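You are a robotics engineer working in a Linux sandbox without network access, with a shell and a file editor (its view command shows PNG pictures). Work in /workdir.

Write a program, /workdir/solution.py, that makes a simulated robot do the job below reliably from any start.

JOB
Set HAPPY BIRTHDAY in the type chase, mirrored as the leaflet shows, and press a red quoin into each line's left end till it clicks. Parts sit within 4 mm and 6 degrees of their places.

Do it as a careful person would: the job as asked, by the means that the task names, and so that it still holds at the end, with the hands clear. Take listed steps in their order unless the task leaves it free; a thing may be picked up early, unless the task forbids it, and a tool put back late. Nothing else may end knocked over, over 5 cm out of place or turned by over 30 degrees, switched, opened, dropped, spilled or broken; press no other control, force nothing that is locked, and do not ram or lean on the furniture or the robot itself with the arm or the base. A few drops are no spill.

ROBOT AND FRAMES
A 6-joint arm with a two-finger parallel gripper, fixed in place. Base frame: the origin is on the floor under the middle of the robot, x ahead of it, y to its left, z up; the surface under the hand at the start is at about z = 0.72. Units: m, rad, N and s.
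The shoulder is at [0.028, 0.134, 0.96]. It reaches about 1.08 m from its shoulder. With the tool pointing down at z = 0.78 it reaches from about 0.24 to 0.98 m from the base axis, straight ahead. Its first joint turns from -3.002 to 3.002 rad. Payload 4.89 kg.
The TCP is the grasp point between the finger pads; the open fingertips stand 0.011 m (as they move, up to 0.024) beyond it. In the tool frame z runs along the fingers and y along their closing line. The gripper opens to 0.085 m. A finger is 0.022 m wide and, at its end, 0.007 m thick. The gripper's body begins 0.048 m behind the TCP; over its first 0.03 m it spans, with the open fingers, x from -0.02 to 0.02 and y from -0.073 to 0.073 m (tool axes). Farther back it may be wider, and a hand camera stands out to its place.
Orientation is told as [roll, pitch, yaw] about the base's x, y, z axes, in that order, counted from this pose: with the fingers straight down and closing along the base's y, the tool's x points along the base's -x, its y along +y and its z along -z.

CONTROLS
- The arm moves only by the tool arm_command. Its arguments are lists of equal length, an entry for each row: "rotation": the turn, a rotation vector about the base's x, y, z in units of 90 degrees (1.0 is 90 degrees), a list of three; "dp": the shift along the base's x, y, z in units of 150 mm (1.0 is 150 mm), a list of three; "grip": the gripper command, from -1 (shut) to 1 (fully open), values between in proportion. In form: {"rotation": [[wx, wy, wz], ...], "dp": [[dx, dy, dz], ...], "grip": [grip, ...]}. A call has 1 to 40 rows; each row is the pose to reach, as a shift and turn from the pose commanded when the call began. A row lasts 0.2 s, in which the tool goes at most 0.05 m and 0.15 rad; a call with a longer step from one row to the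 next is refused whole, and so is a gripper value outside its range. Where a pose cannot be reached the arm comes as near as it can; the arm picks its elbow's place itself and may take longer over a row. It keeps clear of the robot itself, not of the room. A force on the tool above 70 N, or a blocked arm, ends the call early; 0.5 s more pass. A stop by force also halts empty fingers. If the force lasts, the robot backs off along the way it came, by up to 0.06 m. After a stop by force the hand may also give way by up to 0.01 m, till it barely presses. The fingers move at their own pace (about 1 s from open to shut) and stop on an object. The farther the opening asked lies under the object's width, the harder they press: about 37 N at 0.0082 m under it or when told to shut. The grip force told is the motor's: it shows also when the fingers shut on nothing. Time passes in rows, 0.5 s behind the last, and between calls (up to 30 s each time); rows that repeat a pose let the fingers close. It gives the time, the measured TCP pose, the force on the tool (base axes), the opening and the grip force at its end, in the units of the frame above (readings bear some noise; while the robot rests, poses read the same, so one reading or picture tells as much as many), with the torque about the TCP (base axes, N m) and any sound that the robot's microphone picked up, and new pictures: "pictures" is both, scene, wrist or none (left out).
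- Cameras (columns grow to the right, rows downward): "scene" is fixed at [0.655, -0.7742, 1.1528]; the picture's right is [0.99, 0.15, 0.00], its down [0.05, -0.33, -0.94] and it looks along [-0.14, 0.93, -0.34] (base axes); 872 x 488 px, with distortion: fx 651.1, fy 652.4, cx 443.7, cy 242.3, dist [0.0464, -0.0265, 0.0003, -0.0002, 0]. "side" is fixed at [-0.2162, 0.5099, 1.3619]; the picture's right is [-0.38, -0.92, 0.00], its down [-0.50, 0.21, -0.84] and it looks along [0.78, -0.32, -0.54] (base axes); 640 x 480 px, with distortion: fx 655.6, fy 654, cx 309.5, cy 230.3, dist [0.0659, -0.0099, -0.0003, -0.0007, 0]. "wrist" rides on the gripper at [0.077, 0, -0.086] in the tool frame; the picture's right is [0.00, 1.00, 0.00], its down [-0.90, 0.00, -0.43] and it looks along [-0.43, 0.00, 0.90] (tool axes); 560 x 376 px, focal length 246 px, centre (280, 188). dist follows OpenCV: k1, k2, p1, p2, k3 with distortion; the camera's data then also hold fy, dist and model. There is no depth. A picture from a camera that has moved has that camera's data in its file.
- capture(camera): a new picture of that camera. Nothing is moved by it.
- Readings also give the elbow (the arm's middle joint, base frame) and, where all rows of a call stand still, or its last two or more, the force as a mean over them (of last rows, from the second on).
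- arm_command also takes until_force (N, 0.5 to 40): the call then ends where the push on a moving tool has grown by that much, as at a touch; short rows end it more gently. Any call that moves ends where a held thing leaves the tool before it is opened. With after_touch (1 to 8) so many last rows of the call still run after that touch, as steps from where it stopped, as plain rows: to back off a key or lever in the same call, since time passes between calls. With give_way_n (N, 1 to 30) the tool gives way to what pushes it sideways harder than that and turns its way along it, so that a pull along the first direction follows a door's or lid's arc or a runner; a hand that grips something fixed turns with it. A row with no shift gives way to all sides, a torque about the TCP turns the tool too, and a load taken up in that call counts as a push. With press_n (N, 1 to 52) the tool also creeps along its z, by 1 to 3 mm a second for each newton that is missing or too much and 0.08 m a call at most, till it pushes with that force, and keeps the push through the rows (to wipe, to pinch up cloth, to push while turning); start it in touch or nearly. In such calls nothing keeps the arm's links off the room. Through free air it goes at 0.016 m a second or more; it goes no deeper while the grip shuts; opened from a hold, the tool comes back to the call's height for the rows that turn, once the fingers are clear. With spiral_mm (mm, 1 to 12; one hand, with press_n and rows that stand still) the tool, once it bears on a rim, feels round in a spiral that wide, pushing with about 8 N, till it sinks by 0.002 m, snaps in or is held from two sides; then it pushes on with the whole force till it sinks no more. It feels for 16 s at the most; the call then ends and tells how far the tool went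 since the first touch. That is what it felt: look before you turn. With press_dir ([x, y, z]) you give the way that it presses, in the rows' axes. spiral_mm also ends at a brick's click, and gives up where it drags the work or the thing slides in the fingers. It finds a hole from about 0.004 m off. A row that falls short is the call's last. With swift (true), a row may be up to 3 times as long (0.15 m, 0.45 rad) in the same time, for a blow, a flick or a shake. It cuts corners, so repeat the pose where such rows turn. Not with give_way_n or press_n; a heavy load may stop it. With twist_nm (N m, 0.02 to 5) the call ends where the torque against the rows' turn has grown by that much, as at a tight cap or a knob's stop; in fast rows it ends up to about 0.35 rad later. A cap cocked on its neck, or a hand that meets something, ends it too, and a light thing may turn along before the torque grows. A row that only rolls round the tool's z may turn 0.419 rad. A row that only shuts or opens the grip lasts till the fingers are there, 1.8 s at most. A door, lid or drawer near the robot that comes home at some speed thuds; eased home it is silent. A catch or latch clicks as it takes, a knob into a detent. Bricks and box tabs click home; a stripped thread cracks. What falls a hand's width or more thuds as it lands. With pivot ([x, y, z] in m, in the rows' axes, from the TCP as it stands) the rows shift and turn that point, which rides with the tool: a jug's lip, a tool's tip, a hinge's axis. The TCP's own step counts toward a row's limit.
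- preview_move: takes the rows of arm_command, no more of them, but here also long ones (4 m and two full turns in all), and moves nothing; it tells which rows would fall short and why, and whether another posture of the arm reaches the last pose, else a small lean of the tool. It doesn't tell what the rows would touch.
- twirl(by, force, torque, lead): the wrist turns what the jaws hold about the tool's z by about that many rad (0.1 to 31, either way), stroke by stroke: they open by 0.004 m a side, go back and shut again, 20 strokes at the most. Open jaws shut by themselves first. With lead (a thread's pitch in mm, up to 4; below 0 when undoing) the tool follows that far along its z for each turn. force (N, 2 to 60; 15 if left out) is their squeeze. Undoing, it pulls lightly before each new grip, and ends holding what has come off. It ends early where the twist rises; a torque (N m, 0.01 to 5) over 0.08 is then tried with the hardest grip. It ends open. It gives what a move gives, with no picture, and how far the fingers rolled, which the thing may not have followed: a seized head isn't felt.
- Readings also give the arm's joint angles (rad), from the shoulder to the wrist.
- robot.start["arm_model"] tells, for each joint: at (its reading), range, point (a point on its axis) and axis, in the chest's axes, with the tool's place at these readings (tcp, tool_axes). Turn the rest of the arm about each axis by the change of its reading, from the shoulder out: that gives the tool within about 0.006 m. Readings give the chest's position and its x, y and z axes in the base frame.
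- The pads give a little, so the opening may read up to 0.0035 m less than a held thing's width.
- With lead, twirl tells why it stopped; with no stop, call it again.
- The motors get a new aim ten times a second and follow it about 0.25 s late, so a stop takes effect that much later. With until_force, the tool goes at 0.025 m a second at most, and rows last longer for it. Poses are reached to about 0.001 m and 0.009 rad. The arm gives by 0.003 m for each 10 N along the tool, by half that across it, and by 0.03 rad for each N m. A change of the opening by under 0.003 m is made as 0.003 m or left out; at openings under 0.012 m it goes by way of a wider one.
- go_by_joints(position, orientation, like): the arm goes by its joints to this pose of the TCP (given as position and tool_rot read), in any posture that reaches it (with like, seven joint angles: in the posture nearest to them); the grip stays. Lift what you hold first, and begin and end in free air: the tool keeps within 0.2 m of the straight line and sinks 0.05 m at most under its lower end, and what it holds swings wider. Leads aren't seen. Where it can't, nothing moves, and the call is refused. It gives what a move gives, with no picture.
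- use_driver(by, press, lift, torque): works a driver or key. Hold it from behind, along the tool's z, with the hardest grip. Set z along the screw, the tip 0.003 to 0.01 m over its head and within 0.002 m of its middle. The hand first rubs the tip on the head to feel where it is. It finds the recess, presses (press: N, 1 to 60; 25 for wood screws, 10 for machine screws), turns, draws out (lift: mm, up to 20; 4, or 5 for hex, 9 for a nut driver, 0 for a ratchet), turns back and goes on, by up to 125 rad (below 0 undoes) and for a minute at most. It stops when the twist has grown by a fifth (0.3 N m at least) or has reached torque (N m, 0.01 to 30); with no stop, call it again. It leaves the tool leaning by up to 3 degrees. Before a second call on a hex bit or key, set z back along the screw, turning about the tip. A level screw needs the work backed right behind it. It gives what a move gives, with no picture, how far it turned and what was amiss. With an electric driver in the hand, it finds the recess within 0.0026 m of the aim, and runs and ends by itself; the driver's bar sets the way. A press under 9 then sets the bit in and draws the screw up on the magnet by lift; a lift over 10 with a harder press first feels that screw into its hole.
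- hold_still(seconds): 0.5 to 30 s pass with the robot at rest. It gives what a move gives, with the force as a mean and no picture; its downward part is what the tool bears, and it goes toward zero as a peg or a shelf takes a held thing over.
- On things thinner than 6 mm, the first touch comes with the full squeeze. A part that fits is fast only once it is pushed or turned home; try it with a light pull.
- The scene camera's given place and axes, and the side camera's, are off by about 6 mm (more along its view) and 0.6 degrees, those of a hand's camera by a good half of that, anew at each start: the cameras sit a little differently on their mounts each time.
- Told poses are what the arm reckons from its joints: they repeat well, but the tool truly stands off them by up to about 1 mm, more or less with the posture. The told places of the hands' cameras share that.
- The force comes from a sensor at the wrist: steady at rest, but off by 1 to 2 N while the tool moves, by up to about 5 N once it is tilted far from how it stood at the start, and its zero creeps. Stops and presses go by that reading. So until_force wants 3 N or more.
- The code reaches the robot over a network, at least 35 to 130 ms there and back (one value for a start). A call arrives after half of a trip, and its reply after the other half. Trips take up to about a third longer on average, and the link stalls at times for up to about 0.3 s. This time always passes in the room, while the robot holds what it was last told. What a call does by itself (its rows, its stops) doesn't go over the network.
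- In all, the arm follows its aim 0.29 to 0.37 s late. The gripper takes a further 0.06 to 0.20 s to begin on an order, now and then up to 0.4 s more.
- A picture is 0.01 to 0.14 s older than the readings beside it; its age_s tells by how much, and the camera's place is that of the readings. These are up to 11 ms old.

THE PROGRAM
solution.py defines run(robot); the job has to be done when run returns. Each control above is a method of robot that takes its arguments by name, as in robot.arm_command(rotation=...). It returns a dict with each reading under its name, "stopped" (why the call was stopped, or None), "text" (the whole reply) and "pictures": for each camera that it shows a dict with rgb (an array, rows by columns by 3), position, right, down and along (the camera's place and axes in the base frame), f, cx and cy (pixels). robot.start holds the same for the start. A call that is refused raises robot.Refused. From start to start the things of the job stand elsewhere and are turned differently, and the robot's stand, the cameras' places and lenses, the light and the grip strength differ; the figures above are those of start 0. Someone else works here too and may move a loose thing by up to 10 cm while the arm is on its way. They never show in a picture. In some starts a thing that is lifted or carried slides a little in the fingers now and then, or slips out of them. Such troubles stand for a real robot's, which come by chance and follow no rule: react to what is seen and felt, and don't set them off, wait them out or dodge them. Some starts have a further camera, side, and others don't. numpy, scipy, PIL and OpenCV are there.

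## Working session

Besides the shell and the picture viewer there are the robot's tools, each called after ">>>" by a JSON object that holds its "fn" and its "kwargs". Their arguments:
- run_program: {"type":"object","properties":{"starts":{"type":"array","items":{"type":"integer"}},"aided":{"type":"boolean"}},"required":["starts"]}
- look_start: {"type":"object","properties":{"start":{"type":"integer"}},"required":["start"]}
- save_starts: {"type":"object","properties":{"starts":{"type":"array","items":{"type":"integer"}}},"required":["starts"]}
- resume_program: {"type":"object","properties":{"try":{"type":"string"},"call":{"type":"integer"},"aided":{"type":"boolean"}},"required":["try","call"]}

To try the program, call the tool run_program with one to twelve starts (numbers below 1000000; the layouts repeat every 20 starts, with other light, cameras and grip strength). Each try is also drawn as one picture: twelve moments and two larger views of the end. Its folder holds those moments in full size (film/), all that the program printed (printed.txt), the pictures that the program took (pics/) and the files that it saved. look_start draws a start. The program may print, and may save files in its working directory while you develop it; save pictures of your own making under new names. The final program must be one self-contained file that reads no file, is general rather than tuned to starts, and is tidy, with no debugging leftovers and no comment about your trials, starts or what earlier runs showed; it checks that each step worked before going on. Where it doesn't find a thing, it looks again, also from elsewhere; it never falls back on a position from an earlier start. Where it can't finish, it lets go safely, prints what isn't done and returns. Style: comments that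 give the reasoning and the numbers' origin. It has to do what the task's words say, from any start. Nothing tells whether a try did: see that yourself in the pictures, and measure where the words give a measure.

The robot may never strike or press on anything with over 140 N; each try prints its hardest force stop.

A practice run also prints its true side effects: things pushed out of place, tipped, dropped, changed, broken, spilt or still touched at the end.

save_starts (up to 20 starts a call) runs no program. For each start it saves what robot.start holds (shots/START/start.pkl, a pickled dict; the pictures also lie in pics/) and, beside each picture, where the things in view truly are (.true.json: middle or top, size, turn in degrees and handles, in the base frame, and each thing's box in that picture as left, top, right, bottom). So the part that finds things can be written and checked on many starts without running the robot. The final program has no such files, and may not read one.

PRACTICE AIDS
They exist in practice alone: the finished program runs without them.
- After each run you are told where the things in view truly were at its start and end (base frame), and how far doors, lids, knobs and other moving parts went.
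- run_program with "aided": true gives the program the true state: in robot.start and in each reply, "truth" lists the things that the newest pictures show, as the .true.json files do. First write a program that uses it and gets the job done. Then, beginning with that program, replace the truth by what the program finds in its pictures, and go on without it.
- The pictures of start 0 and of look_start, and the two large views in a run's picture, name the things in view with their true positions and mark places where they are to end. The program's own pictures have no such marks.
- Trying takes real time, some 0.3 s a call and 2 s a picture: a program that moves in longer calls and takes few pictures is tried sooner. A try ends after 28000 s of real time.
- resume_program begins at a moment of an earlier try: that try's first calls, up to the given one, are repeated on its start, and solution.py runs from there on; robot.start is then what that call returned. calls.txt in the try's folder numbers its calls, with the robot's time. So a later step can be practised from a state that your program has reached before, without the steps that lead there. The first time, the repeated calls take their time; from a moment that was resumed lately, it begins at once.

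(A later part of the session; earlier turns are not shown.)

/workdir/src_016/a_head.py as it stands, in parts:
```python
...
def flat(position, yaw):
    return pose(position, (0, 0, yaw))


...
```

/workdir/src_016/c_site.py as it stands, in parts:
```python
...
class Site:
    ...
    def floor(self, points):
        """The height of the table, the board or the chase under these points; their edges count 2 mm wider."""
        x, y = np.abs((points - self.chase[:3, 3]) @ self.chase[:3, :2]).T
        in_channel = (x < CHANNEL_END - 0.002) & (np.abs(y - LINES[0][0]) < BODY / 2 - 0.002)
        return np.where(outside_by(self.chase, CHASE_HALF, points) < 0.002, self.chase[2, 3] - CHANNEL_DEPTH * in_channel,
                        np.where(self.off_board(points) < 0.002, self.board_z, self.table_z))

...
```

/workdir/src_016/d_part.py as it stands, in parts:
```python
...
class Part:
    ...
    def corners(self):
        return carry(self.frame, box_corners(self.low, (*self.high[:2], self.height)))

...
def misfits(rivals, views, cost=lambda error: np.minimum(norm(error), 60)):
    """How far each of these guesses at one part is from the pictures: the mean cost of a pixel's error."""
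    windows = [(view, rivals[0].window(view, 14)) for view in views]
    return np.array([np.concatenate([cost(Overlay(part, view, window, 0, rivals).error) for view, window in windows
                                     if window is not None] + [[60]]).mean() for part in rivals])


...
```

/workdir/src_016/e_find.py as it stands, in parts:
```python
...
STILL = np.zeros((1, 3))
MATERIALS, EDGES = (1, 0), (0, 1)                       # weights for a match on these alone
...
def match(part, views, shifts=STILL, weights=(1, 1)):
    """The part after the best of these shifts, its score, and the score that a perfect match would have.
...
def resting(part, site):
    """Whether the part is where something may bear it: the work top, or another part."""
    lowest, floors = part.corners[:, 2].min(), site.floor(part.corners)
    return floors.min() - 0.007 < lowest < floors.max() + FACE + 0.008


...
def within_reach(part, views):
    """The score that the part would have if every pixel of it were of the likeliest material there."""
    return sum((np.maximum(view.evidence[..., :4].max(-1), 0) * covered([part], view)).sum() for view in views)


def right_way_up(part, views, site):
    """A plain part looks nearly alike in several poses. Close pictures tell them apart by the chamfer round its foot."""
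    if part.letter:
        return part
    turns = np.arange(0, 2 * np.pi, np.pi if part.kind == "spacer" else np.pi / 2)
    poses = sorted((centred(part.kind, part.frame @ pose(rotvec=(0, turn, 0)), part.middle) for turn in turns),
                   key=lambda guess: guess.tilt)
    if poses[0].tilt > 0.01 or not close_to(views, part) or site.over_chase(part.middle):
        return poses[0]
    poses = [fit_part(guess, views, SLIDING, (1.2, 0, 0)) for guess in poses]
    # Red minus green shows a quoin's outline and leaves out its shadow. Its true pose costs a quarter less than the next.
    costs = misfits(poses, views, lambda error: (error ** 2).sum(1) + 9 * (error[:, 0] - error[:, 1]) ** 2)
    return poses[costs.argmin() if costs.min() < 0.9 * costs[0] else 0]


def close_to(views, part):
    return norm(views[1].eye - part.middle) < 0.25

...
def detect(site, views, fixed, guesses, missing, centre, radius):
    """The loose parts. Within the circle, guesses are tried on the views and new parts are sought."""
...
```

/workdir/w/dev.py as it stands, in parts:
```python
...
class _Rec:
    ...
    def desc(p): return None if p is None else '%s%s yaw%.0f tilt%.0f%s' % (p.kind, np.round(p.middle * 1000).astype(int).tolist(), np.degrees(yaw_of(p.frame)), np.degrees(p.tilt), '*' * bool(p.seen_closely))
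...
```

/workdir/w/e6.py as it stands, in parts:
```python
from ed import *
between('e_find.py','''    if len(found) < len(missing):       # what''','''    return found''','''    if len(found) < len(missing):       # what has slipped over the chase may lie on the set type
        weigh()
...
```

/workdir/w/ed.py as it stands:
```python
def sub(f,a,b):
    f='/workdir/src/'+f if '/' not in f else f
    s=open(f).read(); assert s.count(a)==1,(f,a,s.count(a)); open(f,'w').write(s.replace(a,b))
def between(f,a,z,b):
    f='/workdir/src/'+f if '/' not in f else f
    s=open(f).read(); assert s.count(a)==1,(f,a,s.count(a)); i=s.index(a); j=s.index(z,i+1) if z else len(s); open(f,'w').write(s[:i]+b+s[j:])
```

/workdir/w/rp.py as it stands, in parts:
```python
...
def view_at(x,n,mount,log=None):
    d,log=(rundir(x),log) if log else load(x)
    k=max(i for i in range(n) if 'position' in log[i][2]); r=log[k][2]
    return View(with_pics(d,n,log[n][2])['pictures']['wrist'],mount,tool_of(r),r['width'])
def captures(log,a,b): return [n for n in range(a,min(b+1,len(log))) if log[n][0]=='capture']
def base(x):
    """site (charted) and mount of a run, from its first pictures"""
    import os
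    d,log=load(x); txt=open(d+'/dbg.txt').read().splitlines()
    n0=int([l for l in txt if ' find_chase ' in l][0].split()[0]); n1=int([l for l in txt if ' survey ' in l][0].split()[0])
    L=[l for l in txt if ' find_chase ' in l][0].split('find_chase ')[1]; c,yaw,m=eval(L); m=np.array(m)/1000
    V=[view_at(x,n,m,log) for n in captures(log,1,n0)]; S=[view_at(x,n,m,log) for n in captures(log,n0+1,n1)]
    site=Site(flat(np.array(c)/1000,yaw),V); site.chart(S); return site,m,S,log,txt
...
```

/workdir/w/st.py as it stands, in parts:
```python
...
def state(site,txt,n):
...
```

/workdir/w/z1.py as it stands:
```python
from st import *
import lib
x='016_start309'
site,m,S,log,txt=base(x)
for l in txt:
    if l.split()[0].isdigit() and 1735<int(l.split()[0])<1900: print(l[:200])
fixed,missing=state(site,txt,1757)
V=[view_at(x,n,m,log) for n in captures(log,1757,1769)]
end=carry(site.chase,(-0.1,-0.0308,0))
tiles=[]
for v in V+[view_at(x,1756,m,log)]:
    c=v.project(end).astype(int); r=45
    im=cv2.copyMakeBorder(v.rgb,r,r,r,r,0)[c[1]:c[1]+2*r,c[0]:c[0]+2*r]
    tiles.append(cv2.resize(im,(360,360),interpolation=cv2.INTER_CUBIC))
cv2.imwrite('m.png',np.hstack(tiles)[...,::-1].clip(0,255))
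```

View /workdir/w/m.png

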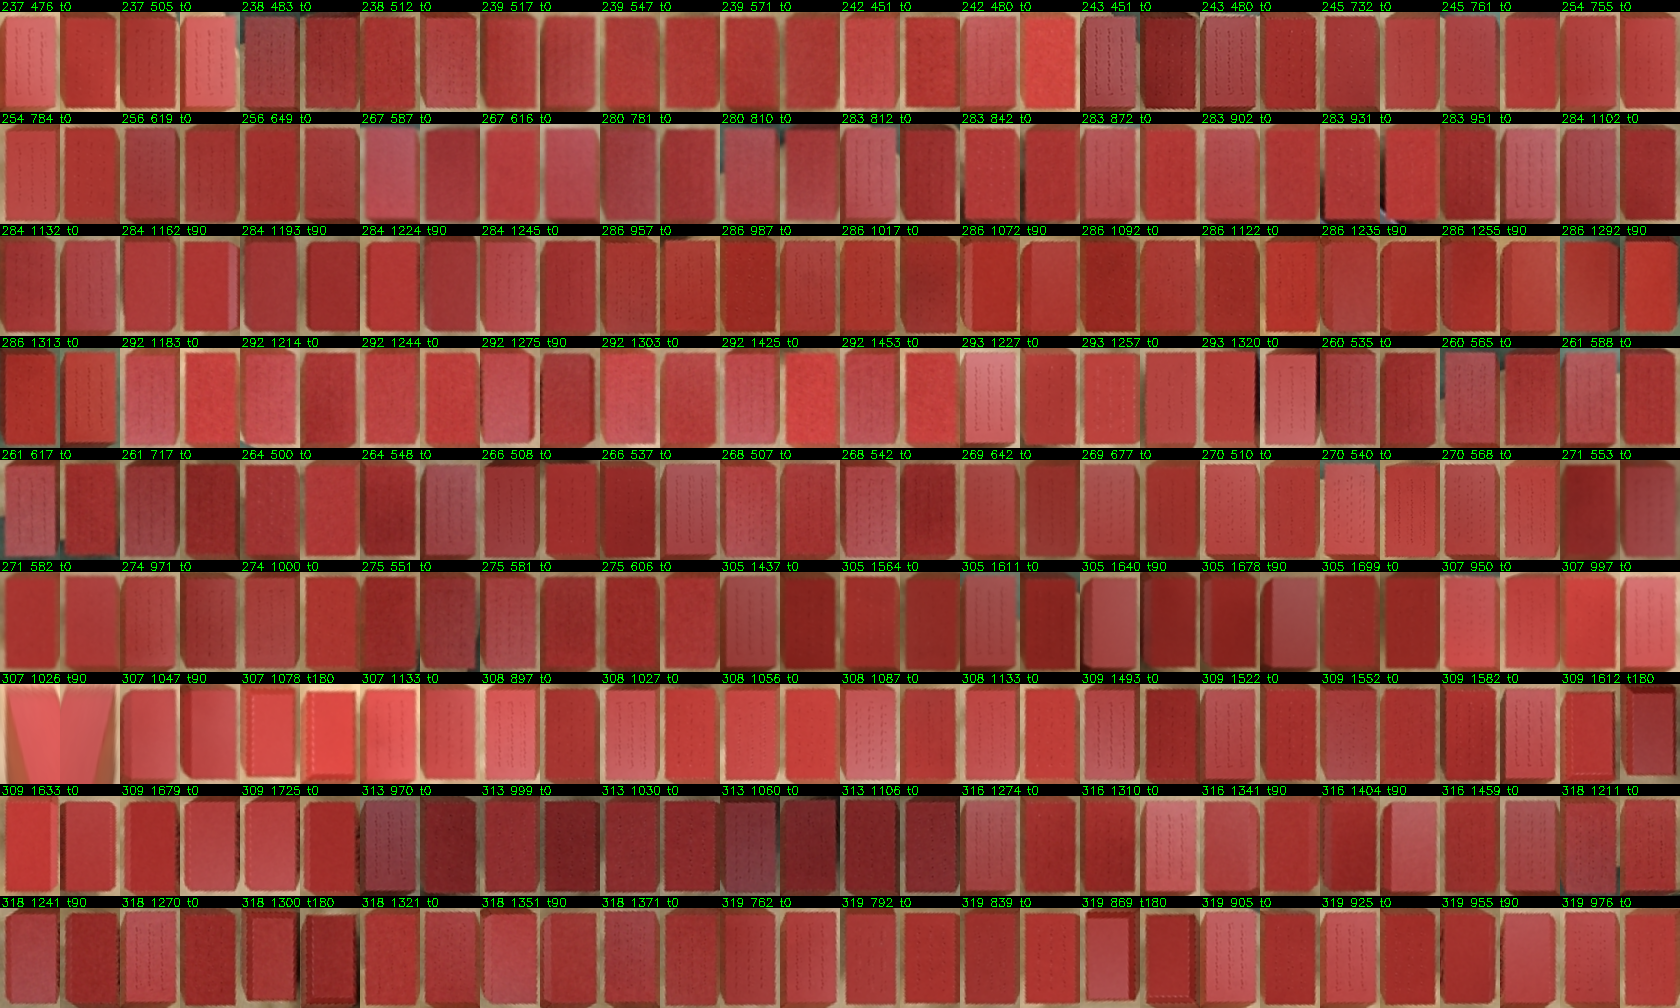

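```bash
cd /workdir/w && sed -i "s/if l.split()\[0\].isdigit() and/if l.split() and l.split()[0].isdigit() and/" z1.py && python z1.py | tail -3
```

```text
1879 2153s inspect (0, 1)
1887 2177s inspect (0, 1)
1897 2200s inspect (0, 1)[ WARN:0@1.525] global loadsave.cpp:1063 imwrite_ Unsupported depth image for selected encoder is fallbacked to CV_8U.
```

View /workdir/w/m.png

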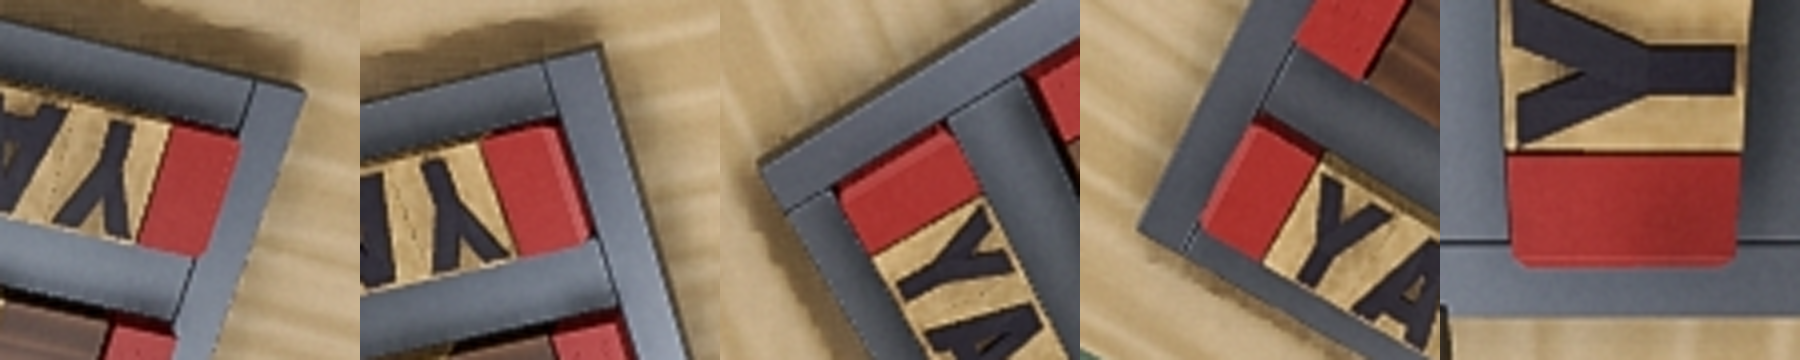

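```bash
cd /workdir/w && cat > z2.py <<'E'
from st import *
import lib
x='016_start309'
site,m,S,log,txt=base(x)
txt=[l for l in txt if l.strip()]
fixed,missing=state(site,txt,1757)
print(missing,len(fixed))
V=[view_at(x,n,m,log) for n in captures(log,1757,1769)]
ident=identify
def spy(point,near,kinds):
    r=ident(point,near,kinds); print('  ident',point,desc(r),np.round(match(r,near,STILL,MATERIALS)[1:]),np.round(match(r,near,STILL,EDGES)[1:]),within_reach(r,near)); return r
lib.identify=spy
pl=plausible
def spy2(p,v):
    r=pl(p,v); print('  plaus',desc(p),r,np.round(match(p,v,STILL,MATERIALS)[1:]),[np.round(match(p,[w],STILL,EDGES)[1:]) for w in v],within_reach(p,v)); return r
lib.plausible=spy2
ff=fit_part
def spy3(p,*a,**k):
    r=ff(p,*a,**k); print('     fit',desc(p),'->',desc(r)); return r
lib.fit_part=spy3
g=Part('quoin',site.chase@flat((-0.1005,-0.0308,-0.0085),0),0.0085)
print([desc(p) for p in detect(site,V,fixed,[g],missing,g.middle,0.16)])
E
python z2.py
```

```text
['quoin'] 16
     fit quoin[331, 479, 745] y-0 t0 up[0, 0, 1] -> quoin[332, 478, 743] y1 t4 up[0, 0, 1]
     fit quoin[332, 478, 743] y1 t4 up[0, 0, 1] -> quoin[332, 478, 744] y0 t4 up[0, 0, 1]
     fit quoin[332, 478, 744] y0 t0 up[0, 0, 1] -> quoin[332, 478, 744] y1 t0 up[0, 0, 1]
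  ident [0.327 0.48  0.739] quoin[331, 478, 746] y180 t8 up[0, 0, 1] [1009. 2014.] [567. 904.] 1202.9641
     fit quoin[331, 478, 746] y180 t8 up[0, 0, 1] -> quoin[332, 478, 744] y-180 t4 up[0, 0, 1]
     fit quoin[331, 478, 744] y-180 t4 up[0, 0, 1] -> quoin[332, 478, 744] y-180 t4 up[0, 0, 1]
     fit quoin[332, 478, 744] y-180 t0 up[0, 0, 1] -> quoin[332, 478, 744] y-179 t0 up[0, 0, 1]
  ident [0.33  0.465 0.739] quoin[332, 479, 745] y0 t6 up[0, 0, 1] [1062. 2057.] [530. 895.] 1231.4512
     fit quoin[332, 479, 745] y0 t6 up[0, 0, 1] -> quoin[332, 478, 744] y0 t2 up[0, 0, 1]
     fit quoin[332, 478, 744] y0 t2 up[0, 0, 1] -> quoin[332, 478, 744] y0 t2 up[0, 0, 1]
     fit quoin[332, 478, 744] y0 t0 up[0, 0, 1] -> quoin[332, 478, 744] y0 t0 up[0, 0, 1]
  ident [0.33  0.495 0.739] quoin[331, 479, 745] y0 t6 up[0, 0, 1] [1035. 2039.] [513. 885.] 1234.0276
     fit quoin[331, 479, 745] y0 t6 up[0, 0, 1] -> quoin[332, 478, 744] y0 t4 up[0, 0, 1]
     fit quoin[331, 478, 744] y0 t4 up[0, 0, 1] -> quoin[333, 478, 744] y1 t4 up[0, 0, 1]
     fit quoin[333, 478, 744] y1 t0 up[0, 0, 1] -> quoin[332, 478, 744] y1 t0 up[0, 0, 1]
  ident [0.342 0.483 0.739] quoin[332, 478, 745] y1 t8 up[0, 0, 1] [1031. 2057.] [521. 904.] 1234.0276
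     fit quoin[332, 478, 745] y1 t8 up[0, 0, 1] -> quoin[332, 478, 744] y1 t4 up[0, 0, 1]
     fit quoin[331, 478, 744] y1 t4 up[0, 0, 1] -> quoin[333, 478, 744] y1 t4 up[0, 0, 1]
     fit quoin[333, 478, 744] y0 t0 up[0, 0, 1] -> quoin[332, 478, 744] y1 t0 up[0, 0, 1]
  ident [0.315 0.468 0.739] quoin[332, 479, 744] y179 t6 up[0, 0, 1] [1061. 2035.] [537. 892.] 1231.4512
     fit quoin[332, 479, 744] y179 t6 up[0, 0, 1] -> quoin[332, 478, 744] y180 t1 up[0, 0, 1]
     fit quoin[332, 478, 744] y180 t1 up[0, 0, 1] -> quoin[332, 478, 744] y-180 t1 up[0, 0, 1]
     fit quoin[332, 478, 744] y-180 t0 up[0, 0, 1] -> quoin[332, 478, 744] y-180 t0 up[0, 0, 1]
  ident [0.315 0.492 0.739] quoin[331, 479, 747] y179 t6 up[0, 0, 1] [1010. 2003.] [551. 888.] 1202.9641
     fit quoin[331, 479, 747] y179 t6 up[0, 0, 1] -> quoin[332, 478, 744] y-180 t4 up[0, 0, 1]
     fit quoin[331, 478, 744] y-180 t4 up[0, 0, 1] -> quoin[332, 478, 744] y-180 t4 up[0, 0, 1]
     fit quoin[332, 478, 744] y-180 t0 up[0, 0, 1] -> quoin[332, 478, 744] y-179 t0 up[0, 0, 1]
  ident [0.345 0.468 0.739] quoin[332, 479, 746] y0 t6 up[0, 0, 1] [1069. 2051.] [521. 906.] 1247.8145
     fit quoin[332, 479, 746] y0 t6 up[0, 0, 1] -> quoin[332, 478, 743] y1 t3 up[0, 0, 1]
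     fit quoin[331, 478, 743] y1 t3 up[0, 0, 1] -> quoin[332, 478, 743] y1 t3 up[0, 0, 1]
     fit quoin[332, 478, 744] y1 t0 up[0, 0, 1] -> quoin[332, 478, 744] y1 t0 up[0, 0, 1]
  ident [0.321 0.453 0.739] quoin[332, 479, 743] y179 t6 up[0, 0, 1] [1053. 2014.] [535. 882.] 1231.4512
     fit quoin[332, 479, 743] y179 t6 up[0, 0, 1] -> quoin[332, 478, 744] y-180 t1 up[0, 0, 1]
     fit quoin[332, 478, 744] y-180 t1 up[0, 0, 1] -> quoin[332, 478, 744] y-180 t1 up[0, 0, 1]
     fit quoin[332, 478, 744] y-180 t0 up[0, 0, 1] -> quoin[332, 478, 744] y-180 t0 up[0, 0, 1]
  ident [0.345 0.498 0.739] quoin[339, 482, 749] y101 t42 up[0, 0, 1] [ 721. 2236.] [227. 966.] 950.48737
     fit quoin[339, 482, 749] y101 t42 up[0, 0, 1] -> quoin[337, 488, 738] y89 t63 up[0, 1, 0]
     fit quoin[336, 485, 741] y89 t63 up[0, 1, 0] -> quoin[336, 488, 738] y89 t63 up[0, 1, 0]
  ident [0.339 0.453 0.739] quoin[339, 472, 747] y88 t41 up[0, 0, 1] [ 746. 2344.] [ 290. 1045.] 963.71387
     fit quoin[339, 472, 747] y88 t41 up[0, 0, 1] -> quoin[338, 469, 740] y69 t83 up[-1, 0, 0]
     fit quoin[340, 469, 743] y69 t83 up[-1, 0, 0] -> quoin[339, 468, 745] y45 t83 up[-1, 0, 0]
  plaus quoin[339, 468, 745] y87 t9 up[0, 0, 1] False [ 486. 1918.] [array([ 68., 279.]), array([100., 284.]), array([ 84., 278.])] 733.6992
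  ident [0.33  0.477 0.769] quoin[331, 479, 748] y1 t6 up[0, 0, 1] [1465. 2131.] [799. 902.] 1738.5796
     fit quoin[331, 479, 748] y1 t6 up[0, 0, 1] -> quoin[332, 478, 744] y0 t1 up[0, 0, 1]
     fit quoin[332, 478, 744] y0 t1 up[0, 0, 1] -> quoin[332, 478, 744] y0 t3 up[0, 0, 1]
     fit quoin[332, 478, 744] y0 t0 up[0, 0, 1] -> quoin[332, 478, 744] y0 t0 up[0, 0, 1]
  ident [0.33  0.462 0.769] quoin[331, 479, 748] y1 t6 up[0, 0, 1] [1465. 2132.] [798. 903.] 1738.5796
     fit quoin[331, 479, 748] y1 t6 up[0, 0, 1] -> quoin[332, 478, 744] y0 t2 up[0, 0, 1]
     fit quoin[332, 478, 744] y0 t2 up[0, 0, 1] -> quoin[332, 478, 744] y-0 t2 up[0, 0, 1]
     fit quoin[332, 478, 744] y-0 t0 up[0, 0, 1] -> quoin[332, 478, 744] y0 t0 up[0, 0, 1]
  ident [0.333 0.492 0.769] quoin[331, 479, 747] y179 t9 up[0, 0, 1] [1354. 2045.] [808. 879.] 1660.0107
     fit quoin[331, 479, 747] y179 t9 up[0, 0, 1] -> quoin[332, 478, 745] y179 t7 up[0, 0, 1]
     fit quoin[332, 478, 745] y179 t7 up[0, 0, 1] -> quoin[332, 478, 745] y179 t7 up[0, 0, 1]
     fit quoin[332, 478, 744] y179 t0 up[0, 0, 1] -> quoin[332, 478, 744] y-179 t0 up[0, 0, 1]
  ident [0.345 0.48  0.769] quoin[331, 478, 748] y179 t9 up[0, 0, 1] [1391. 2058.] [801. 899.] 1667.7264
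     fit quoin[331, 478, 748] y179 t9 up[0, 0, 1] -> quoin[332, 478, 744] y179 t7 up[0, 0, 1]
     fit quoin[332, 478, 744] y179 t7 up[0, 0, 1] -> quoin[332, 478, 744] y179 t7 up[0, 0, 1]
     fit quoin[332, 478, 744] y179 t0 up[0, 0, 1] -> quoin[332, 478, 744] y-179 t0 up[0, 0, 1]
  ident [0.345 0.465 0.769] quoin[331, 479, 747] y0 t11 up[0, 0, 1] [1384. 2058.] [805. 894.] 1668.5632
     fit quoin[331, 479, 747] y0 t11 up[0, 0, 1] -> quoin[332, 478, 744] y-1 t7 up[0, 0, 1]
     fit quoin[332, 478, 744] y-1 t7 up[0, 0, 1] -> quoin[332, 478, 744] y-1 t7 up[0, 0, 1]
     fit quoin[332, 478, 744] y-0 t0 up[0, 0, 1] -> quoin[332, 478, 744] y1 t0 up[0, 0, 1]
  ident [0.348 0.495 0.769] quoin[331, 479, 748] y179 t9 up[0, 0, 1] [1361. 2044.] [807. 883.] 1658.2349
     fit quoin[331, 479, 748] y179 t9 up[0, 0, 1] -> quoin[332, 478, 745] y179 t7 up[0, 0, 1]
     fit quoin[332, 478, 745] y179 t7 up[0, 0, 1] -> quoin[332, 478, 745] y179 t7 up[0, 0, 1]
     fit quoin[332, 478, 744] y179 t0 up[0, 0, 1] -> quoin[332, 478, 744] y-179 t0 up[0, 0, 1]
[]
```

```bash
cd /workdir/w && python - <<'E'
from ed import *
sub('e_find.py','''    lowest, floors = part.corners[:, 2].min(), site.floor(part.corners)
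''','''    lowest, floors = part.corners[:, 2].min(), site.floor(np.vstack([part.corners, part.middle]))
''')
sub('e_find.py','''    # Red minus green shows a quoin's outline and leaves out its shadow. Its true pose costs a quarter less than the next.
    costs = misfits(poses, views, lambda error: (error ** 2).sum(1) + 9 * (error[:, 0] - error[:, 1]) ** 2)
    return poses[costs.argmin() if costs.min() < 0.9 * costs[0] else 0]
''','''    # Red minus green shows a quoin's outline and leaves out its shadow.
    costs = misfits(poses, views, lambda error: (error ** 2).sum(1) + 9 * (error[:, 0] - error[:, 1]) ** 2)
    # The best other pose costs over 1.2 times as much as the upright one if a quoin is upright, else under 0.95.
    # A spacer's foot is lost in its shadow, and the figures are 0.96 and 0.87.
    costs[0] *= 1.05 if part.kind == "quoin" else 0.9
    return poses[costs.argmin()]
''')
E
python z2.py | tail -12; cat lk.py
```

```text
['quoin'] 16
     fit quoin[331, 479, 745] y-0 t0 up[0, 0, 1] -> quoin[332, 478, 743] y1 t4 up[0, 0, 1]
     fit quoin[332, 478, 743] y1 t4 up[0, 0, 1] -> quoin[332, 478, 744] y0 t4 up[0, 0, 1]
     fit quoin[332, 478, 744] y0 t0 up[0, 0, 1] -> quoin[332, 478, 744] y1 t0 up[0, 0, 1]
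  plaus quoin[332, 478, 744] y1 t0 up[0, 0, 1] True [1240. 1990.] [array([248., 303.]), array([262., 268.]), array([284., 285.])] 1661.3787
['quoin[332, 478, 744] y1 t0 up[0, 0, 1]']
"""re-run the close looks of logged runs; odd = only the parts that weren't level and upright"""
from st import *
def parse(s):
    if s is None: return None
    k,x,y,z,yaw,t=re.match(r'(\w+)\[(.*), (.*), (.*)\] yaw(\S+) tilt(\d+)',s).groups(); return k,np.array([x,y,z],float)/1000,float(yaw),float(t)
mode=sys.argv[1]
for x in sys.argv[2:]:
    site,m,S,log,txt=base(x); n=bad=0; t0=time.time()
    for l in txt:
        if ' look_again ' not in l: continue
        b=int(l.split()[0]); g,r=map(parse,eval(l.split('look_again ')[1]))
        if r is None or (mode=='odd')!=(r[3]>3): continue
        fixed,missing=state(site,txt,b)
        V=[view_at(x,c,m,log) for c in captures(log,b-40,b)[-2:]]
        G=[centred(g[0],flat((0,0,0),np.radians(g[2])),g[1])] if g[3]<3 else []
        P=detect(site,V,fixed,G,missing,r[1],0.02); p=min(P,key=lambda p:norm(p.middle-r[1]),default=None); n+=1
        ok=p and p.kind==r[0] and norm(p.middle-r[1])<0.0025 and abs(np.degrees(p.tilt)-r[3])<6 and (r[3]>45 or abs(wrap(yaw_of(p.frame)-np.radians(r[2]),np.pi if p.kind in SYMMETRIC else 2*np.pi))<0.06)
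        if not ok: bad+=1; print('  ',x,b,l.split('look_again ')[1].split("', ")[-1],'->',p and desc(p),flush=True)
    print(x,n,bad,'%.0fs'%(time.time()-t0),flush=True)
```

```bash
cd /workdir/w && ls ../runs | tr '\n' ' ' | tail -c 1200; echo; awk 'length>120{print FILENAME": "FNR": "length}' ../src/*.py; sed -i 's/txt=open(d+.\/dbg.txt.).read().splitlines()/txt=[l for l in open(d+"\/dbg.txt").read().splitlines() if l.strip() and l.split()[0].isdigit()]/' rp.py; grep -n "dbg.txt" rp.py
```

```text
002_start1 003_start1 004_start1 005_start7 005_start9 006_start103 006_start104 006_start110 006_start111 006_start114 006_start115 006_start116 006_start119 007_start2 008_start2 009_start202 009_start203 010_start222 010_start223 010_start225 010_start228 011_start221 011_start227 011_start229 011_start231 011_start235 012_start220 012_start224 012_start226 012_start230 012_start232 012_start233 012_start234 012_start236 012_start247 012_start251 013_start237 013_start238 013_start239 013_start240 013_start242 013_start243 013_start245 013_start254 013_start256 013_start267 014_start260 014_start261 014_start264 014_start266 014_start268 014_start269 014_start270 014_start271 014_start274 014_start275 015_start280 015_start281 015_start282 015_start283 015_start284 015_start286 015_start287 015_start289 015_start292 015_start293 016_start301 016_start302 016_start305 016_start307 016_start308 016_start309 016_start313 016_start316 016_start318 016_start319 
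../src/c_site.py: 156: 131
../src/c_site.py: 167: 125
../src/c_site.py: 200: 121
../src/c_site.py: 203: 125
../src/c_site.py: 211: 121
../src/c_site.py: 233: 122
../src/c_site.py: 264: 122
../src/d_part.py: 68: 121
../src/d_part.py: 172: 123
../src/e_find.py: 39: 127
../src/e_find.py: 73: 122
../src/e_find.py: 136: 121
../src/e_find.py: 170: 128
../src/e_find.py: 211: 123
../src/e_find.py: 214: 126
../src/e_find.py: 247: 133
../src/e_find.py: 249: 137
../src/f_arm.py: 27: 122
../src/h_job.py: 133: 124
../src/h_job.py: 142: 121
../src/h_job.py: 155: 123
../src/h_job.py: 160: 127
../src/h_job.py: 187: 133
../src/h_job.py: 205: 121
../src/h_job.py: 212: 126
../src/h_job.py: 255: 121
../src/h_job.py: 268: 128
../src/h_job.py: 278: 126
../src/h_job.py: 281: 123
../src/h_job.py: 283: 128
../src/h_job.py: 290: 124
../src/h_job.py: 292: 133
../src/h_job.py: 348: 127
../src/h_job.py: 491: 138
33:    d,log=load(x); txt=[l for l in open(d+"/dbg.txt").read().splitlines() if l.strip() and l.split()[0].isdigit()]
```

```bash
cd /workdir/w && R=$(ls ../runs | grep ^014); A=$(echo $R | cut -d' ' -f1-5); B=$(echo $R | cut -d' ' -f6-10); export OMP_NUM_THREADS=1; (timeout 560 python lk.py level $A > o1.txt 2>&1 &) ; timeout 560 python lk.py level $B > o2.txt 2>&1; sleep 15; cat o1.txt o2.txt
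```

```text
014_start260 18 0 20s
014_start261 23 0 24s
014_start264 19 0 23s
014_start266 18 0 18s
014_start268 17 0 17s
014_start269 17 0 22s
014_start270 18 0 19s
014_start271 18 0 19s
014_start274 18 0 29s
014_start275 16 0 15s
```

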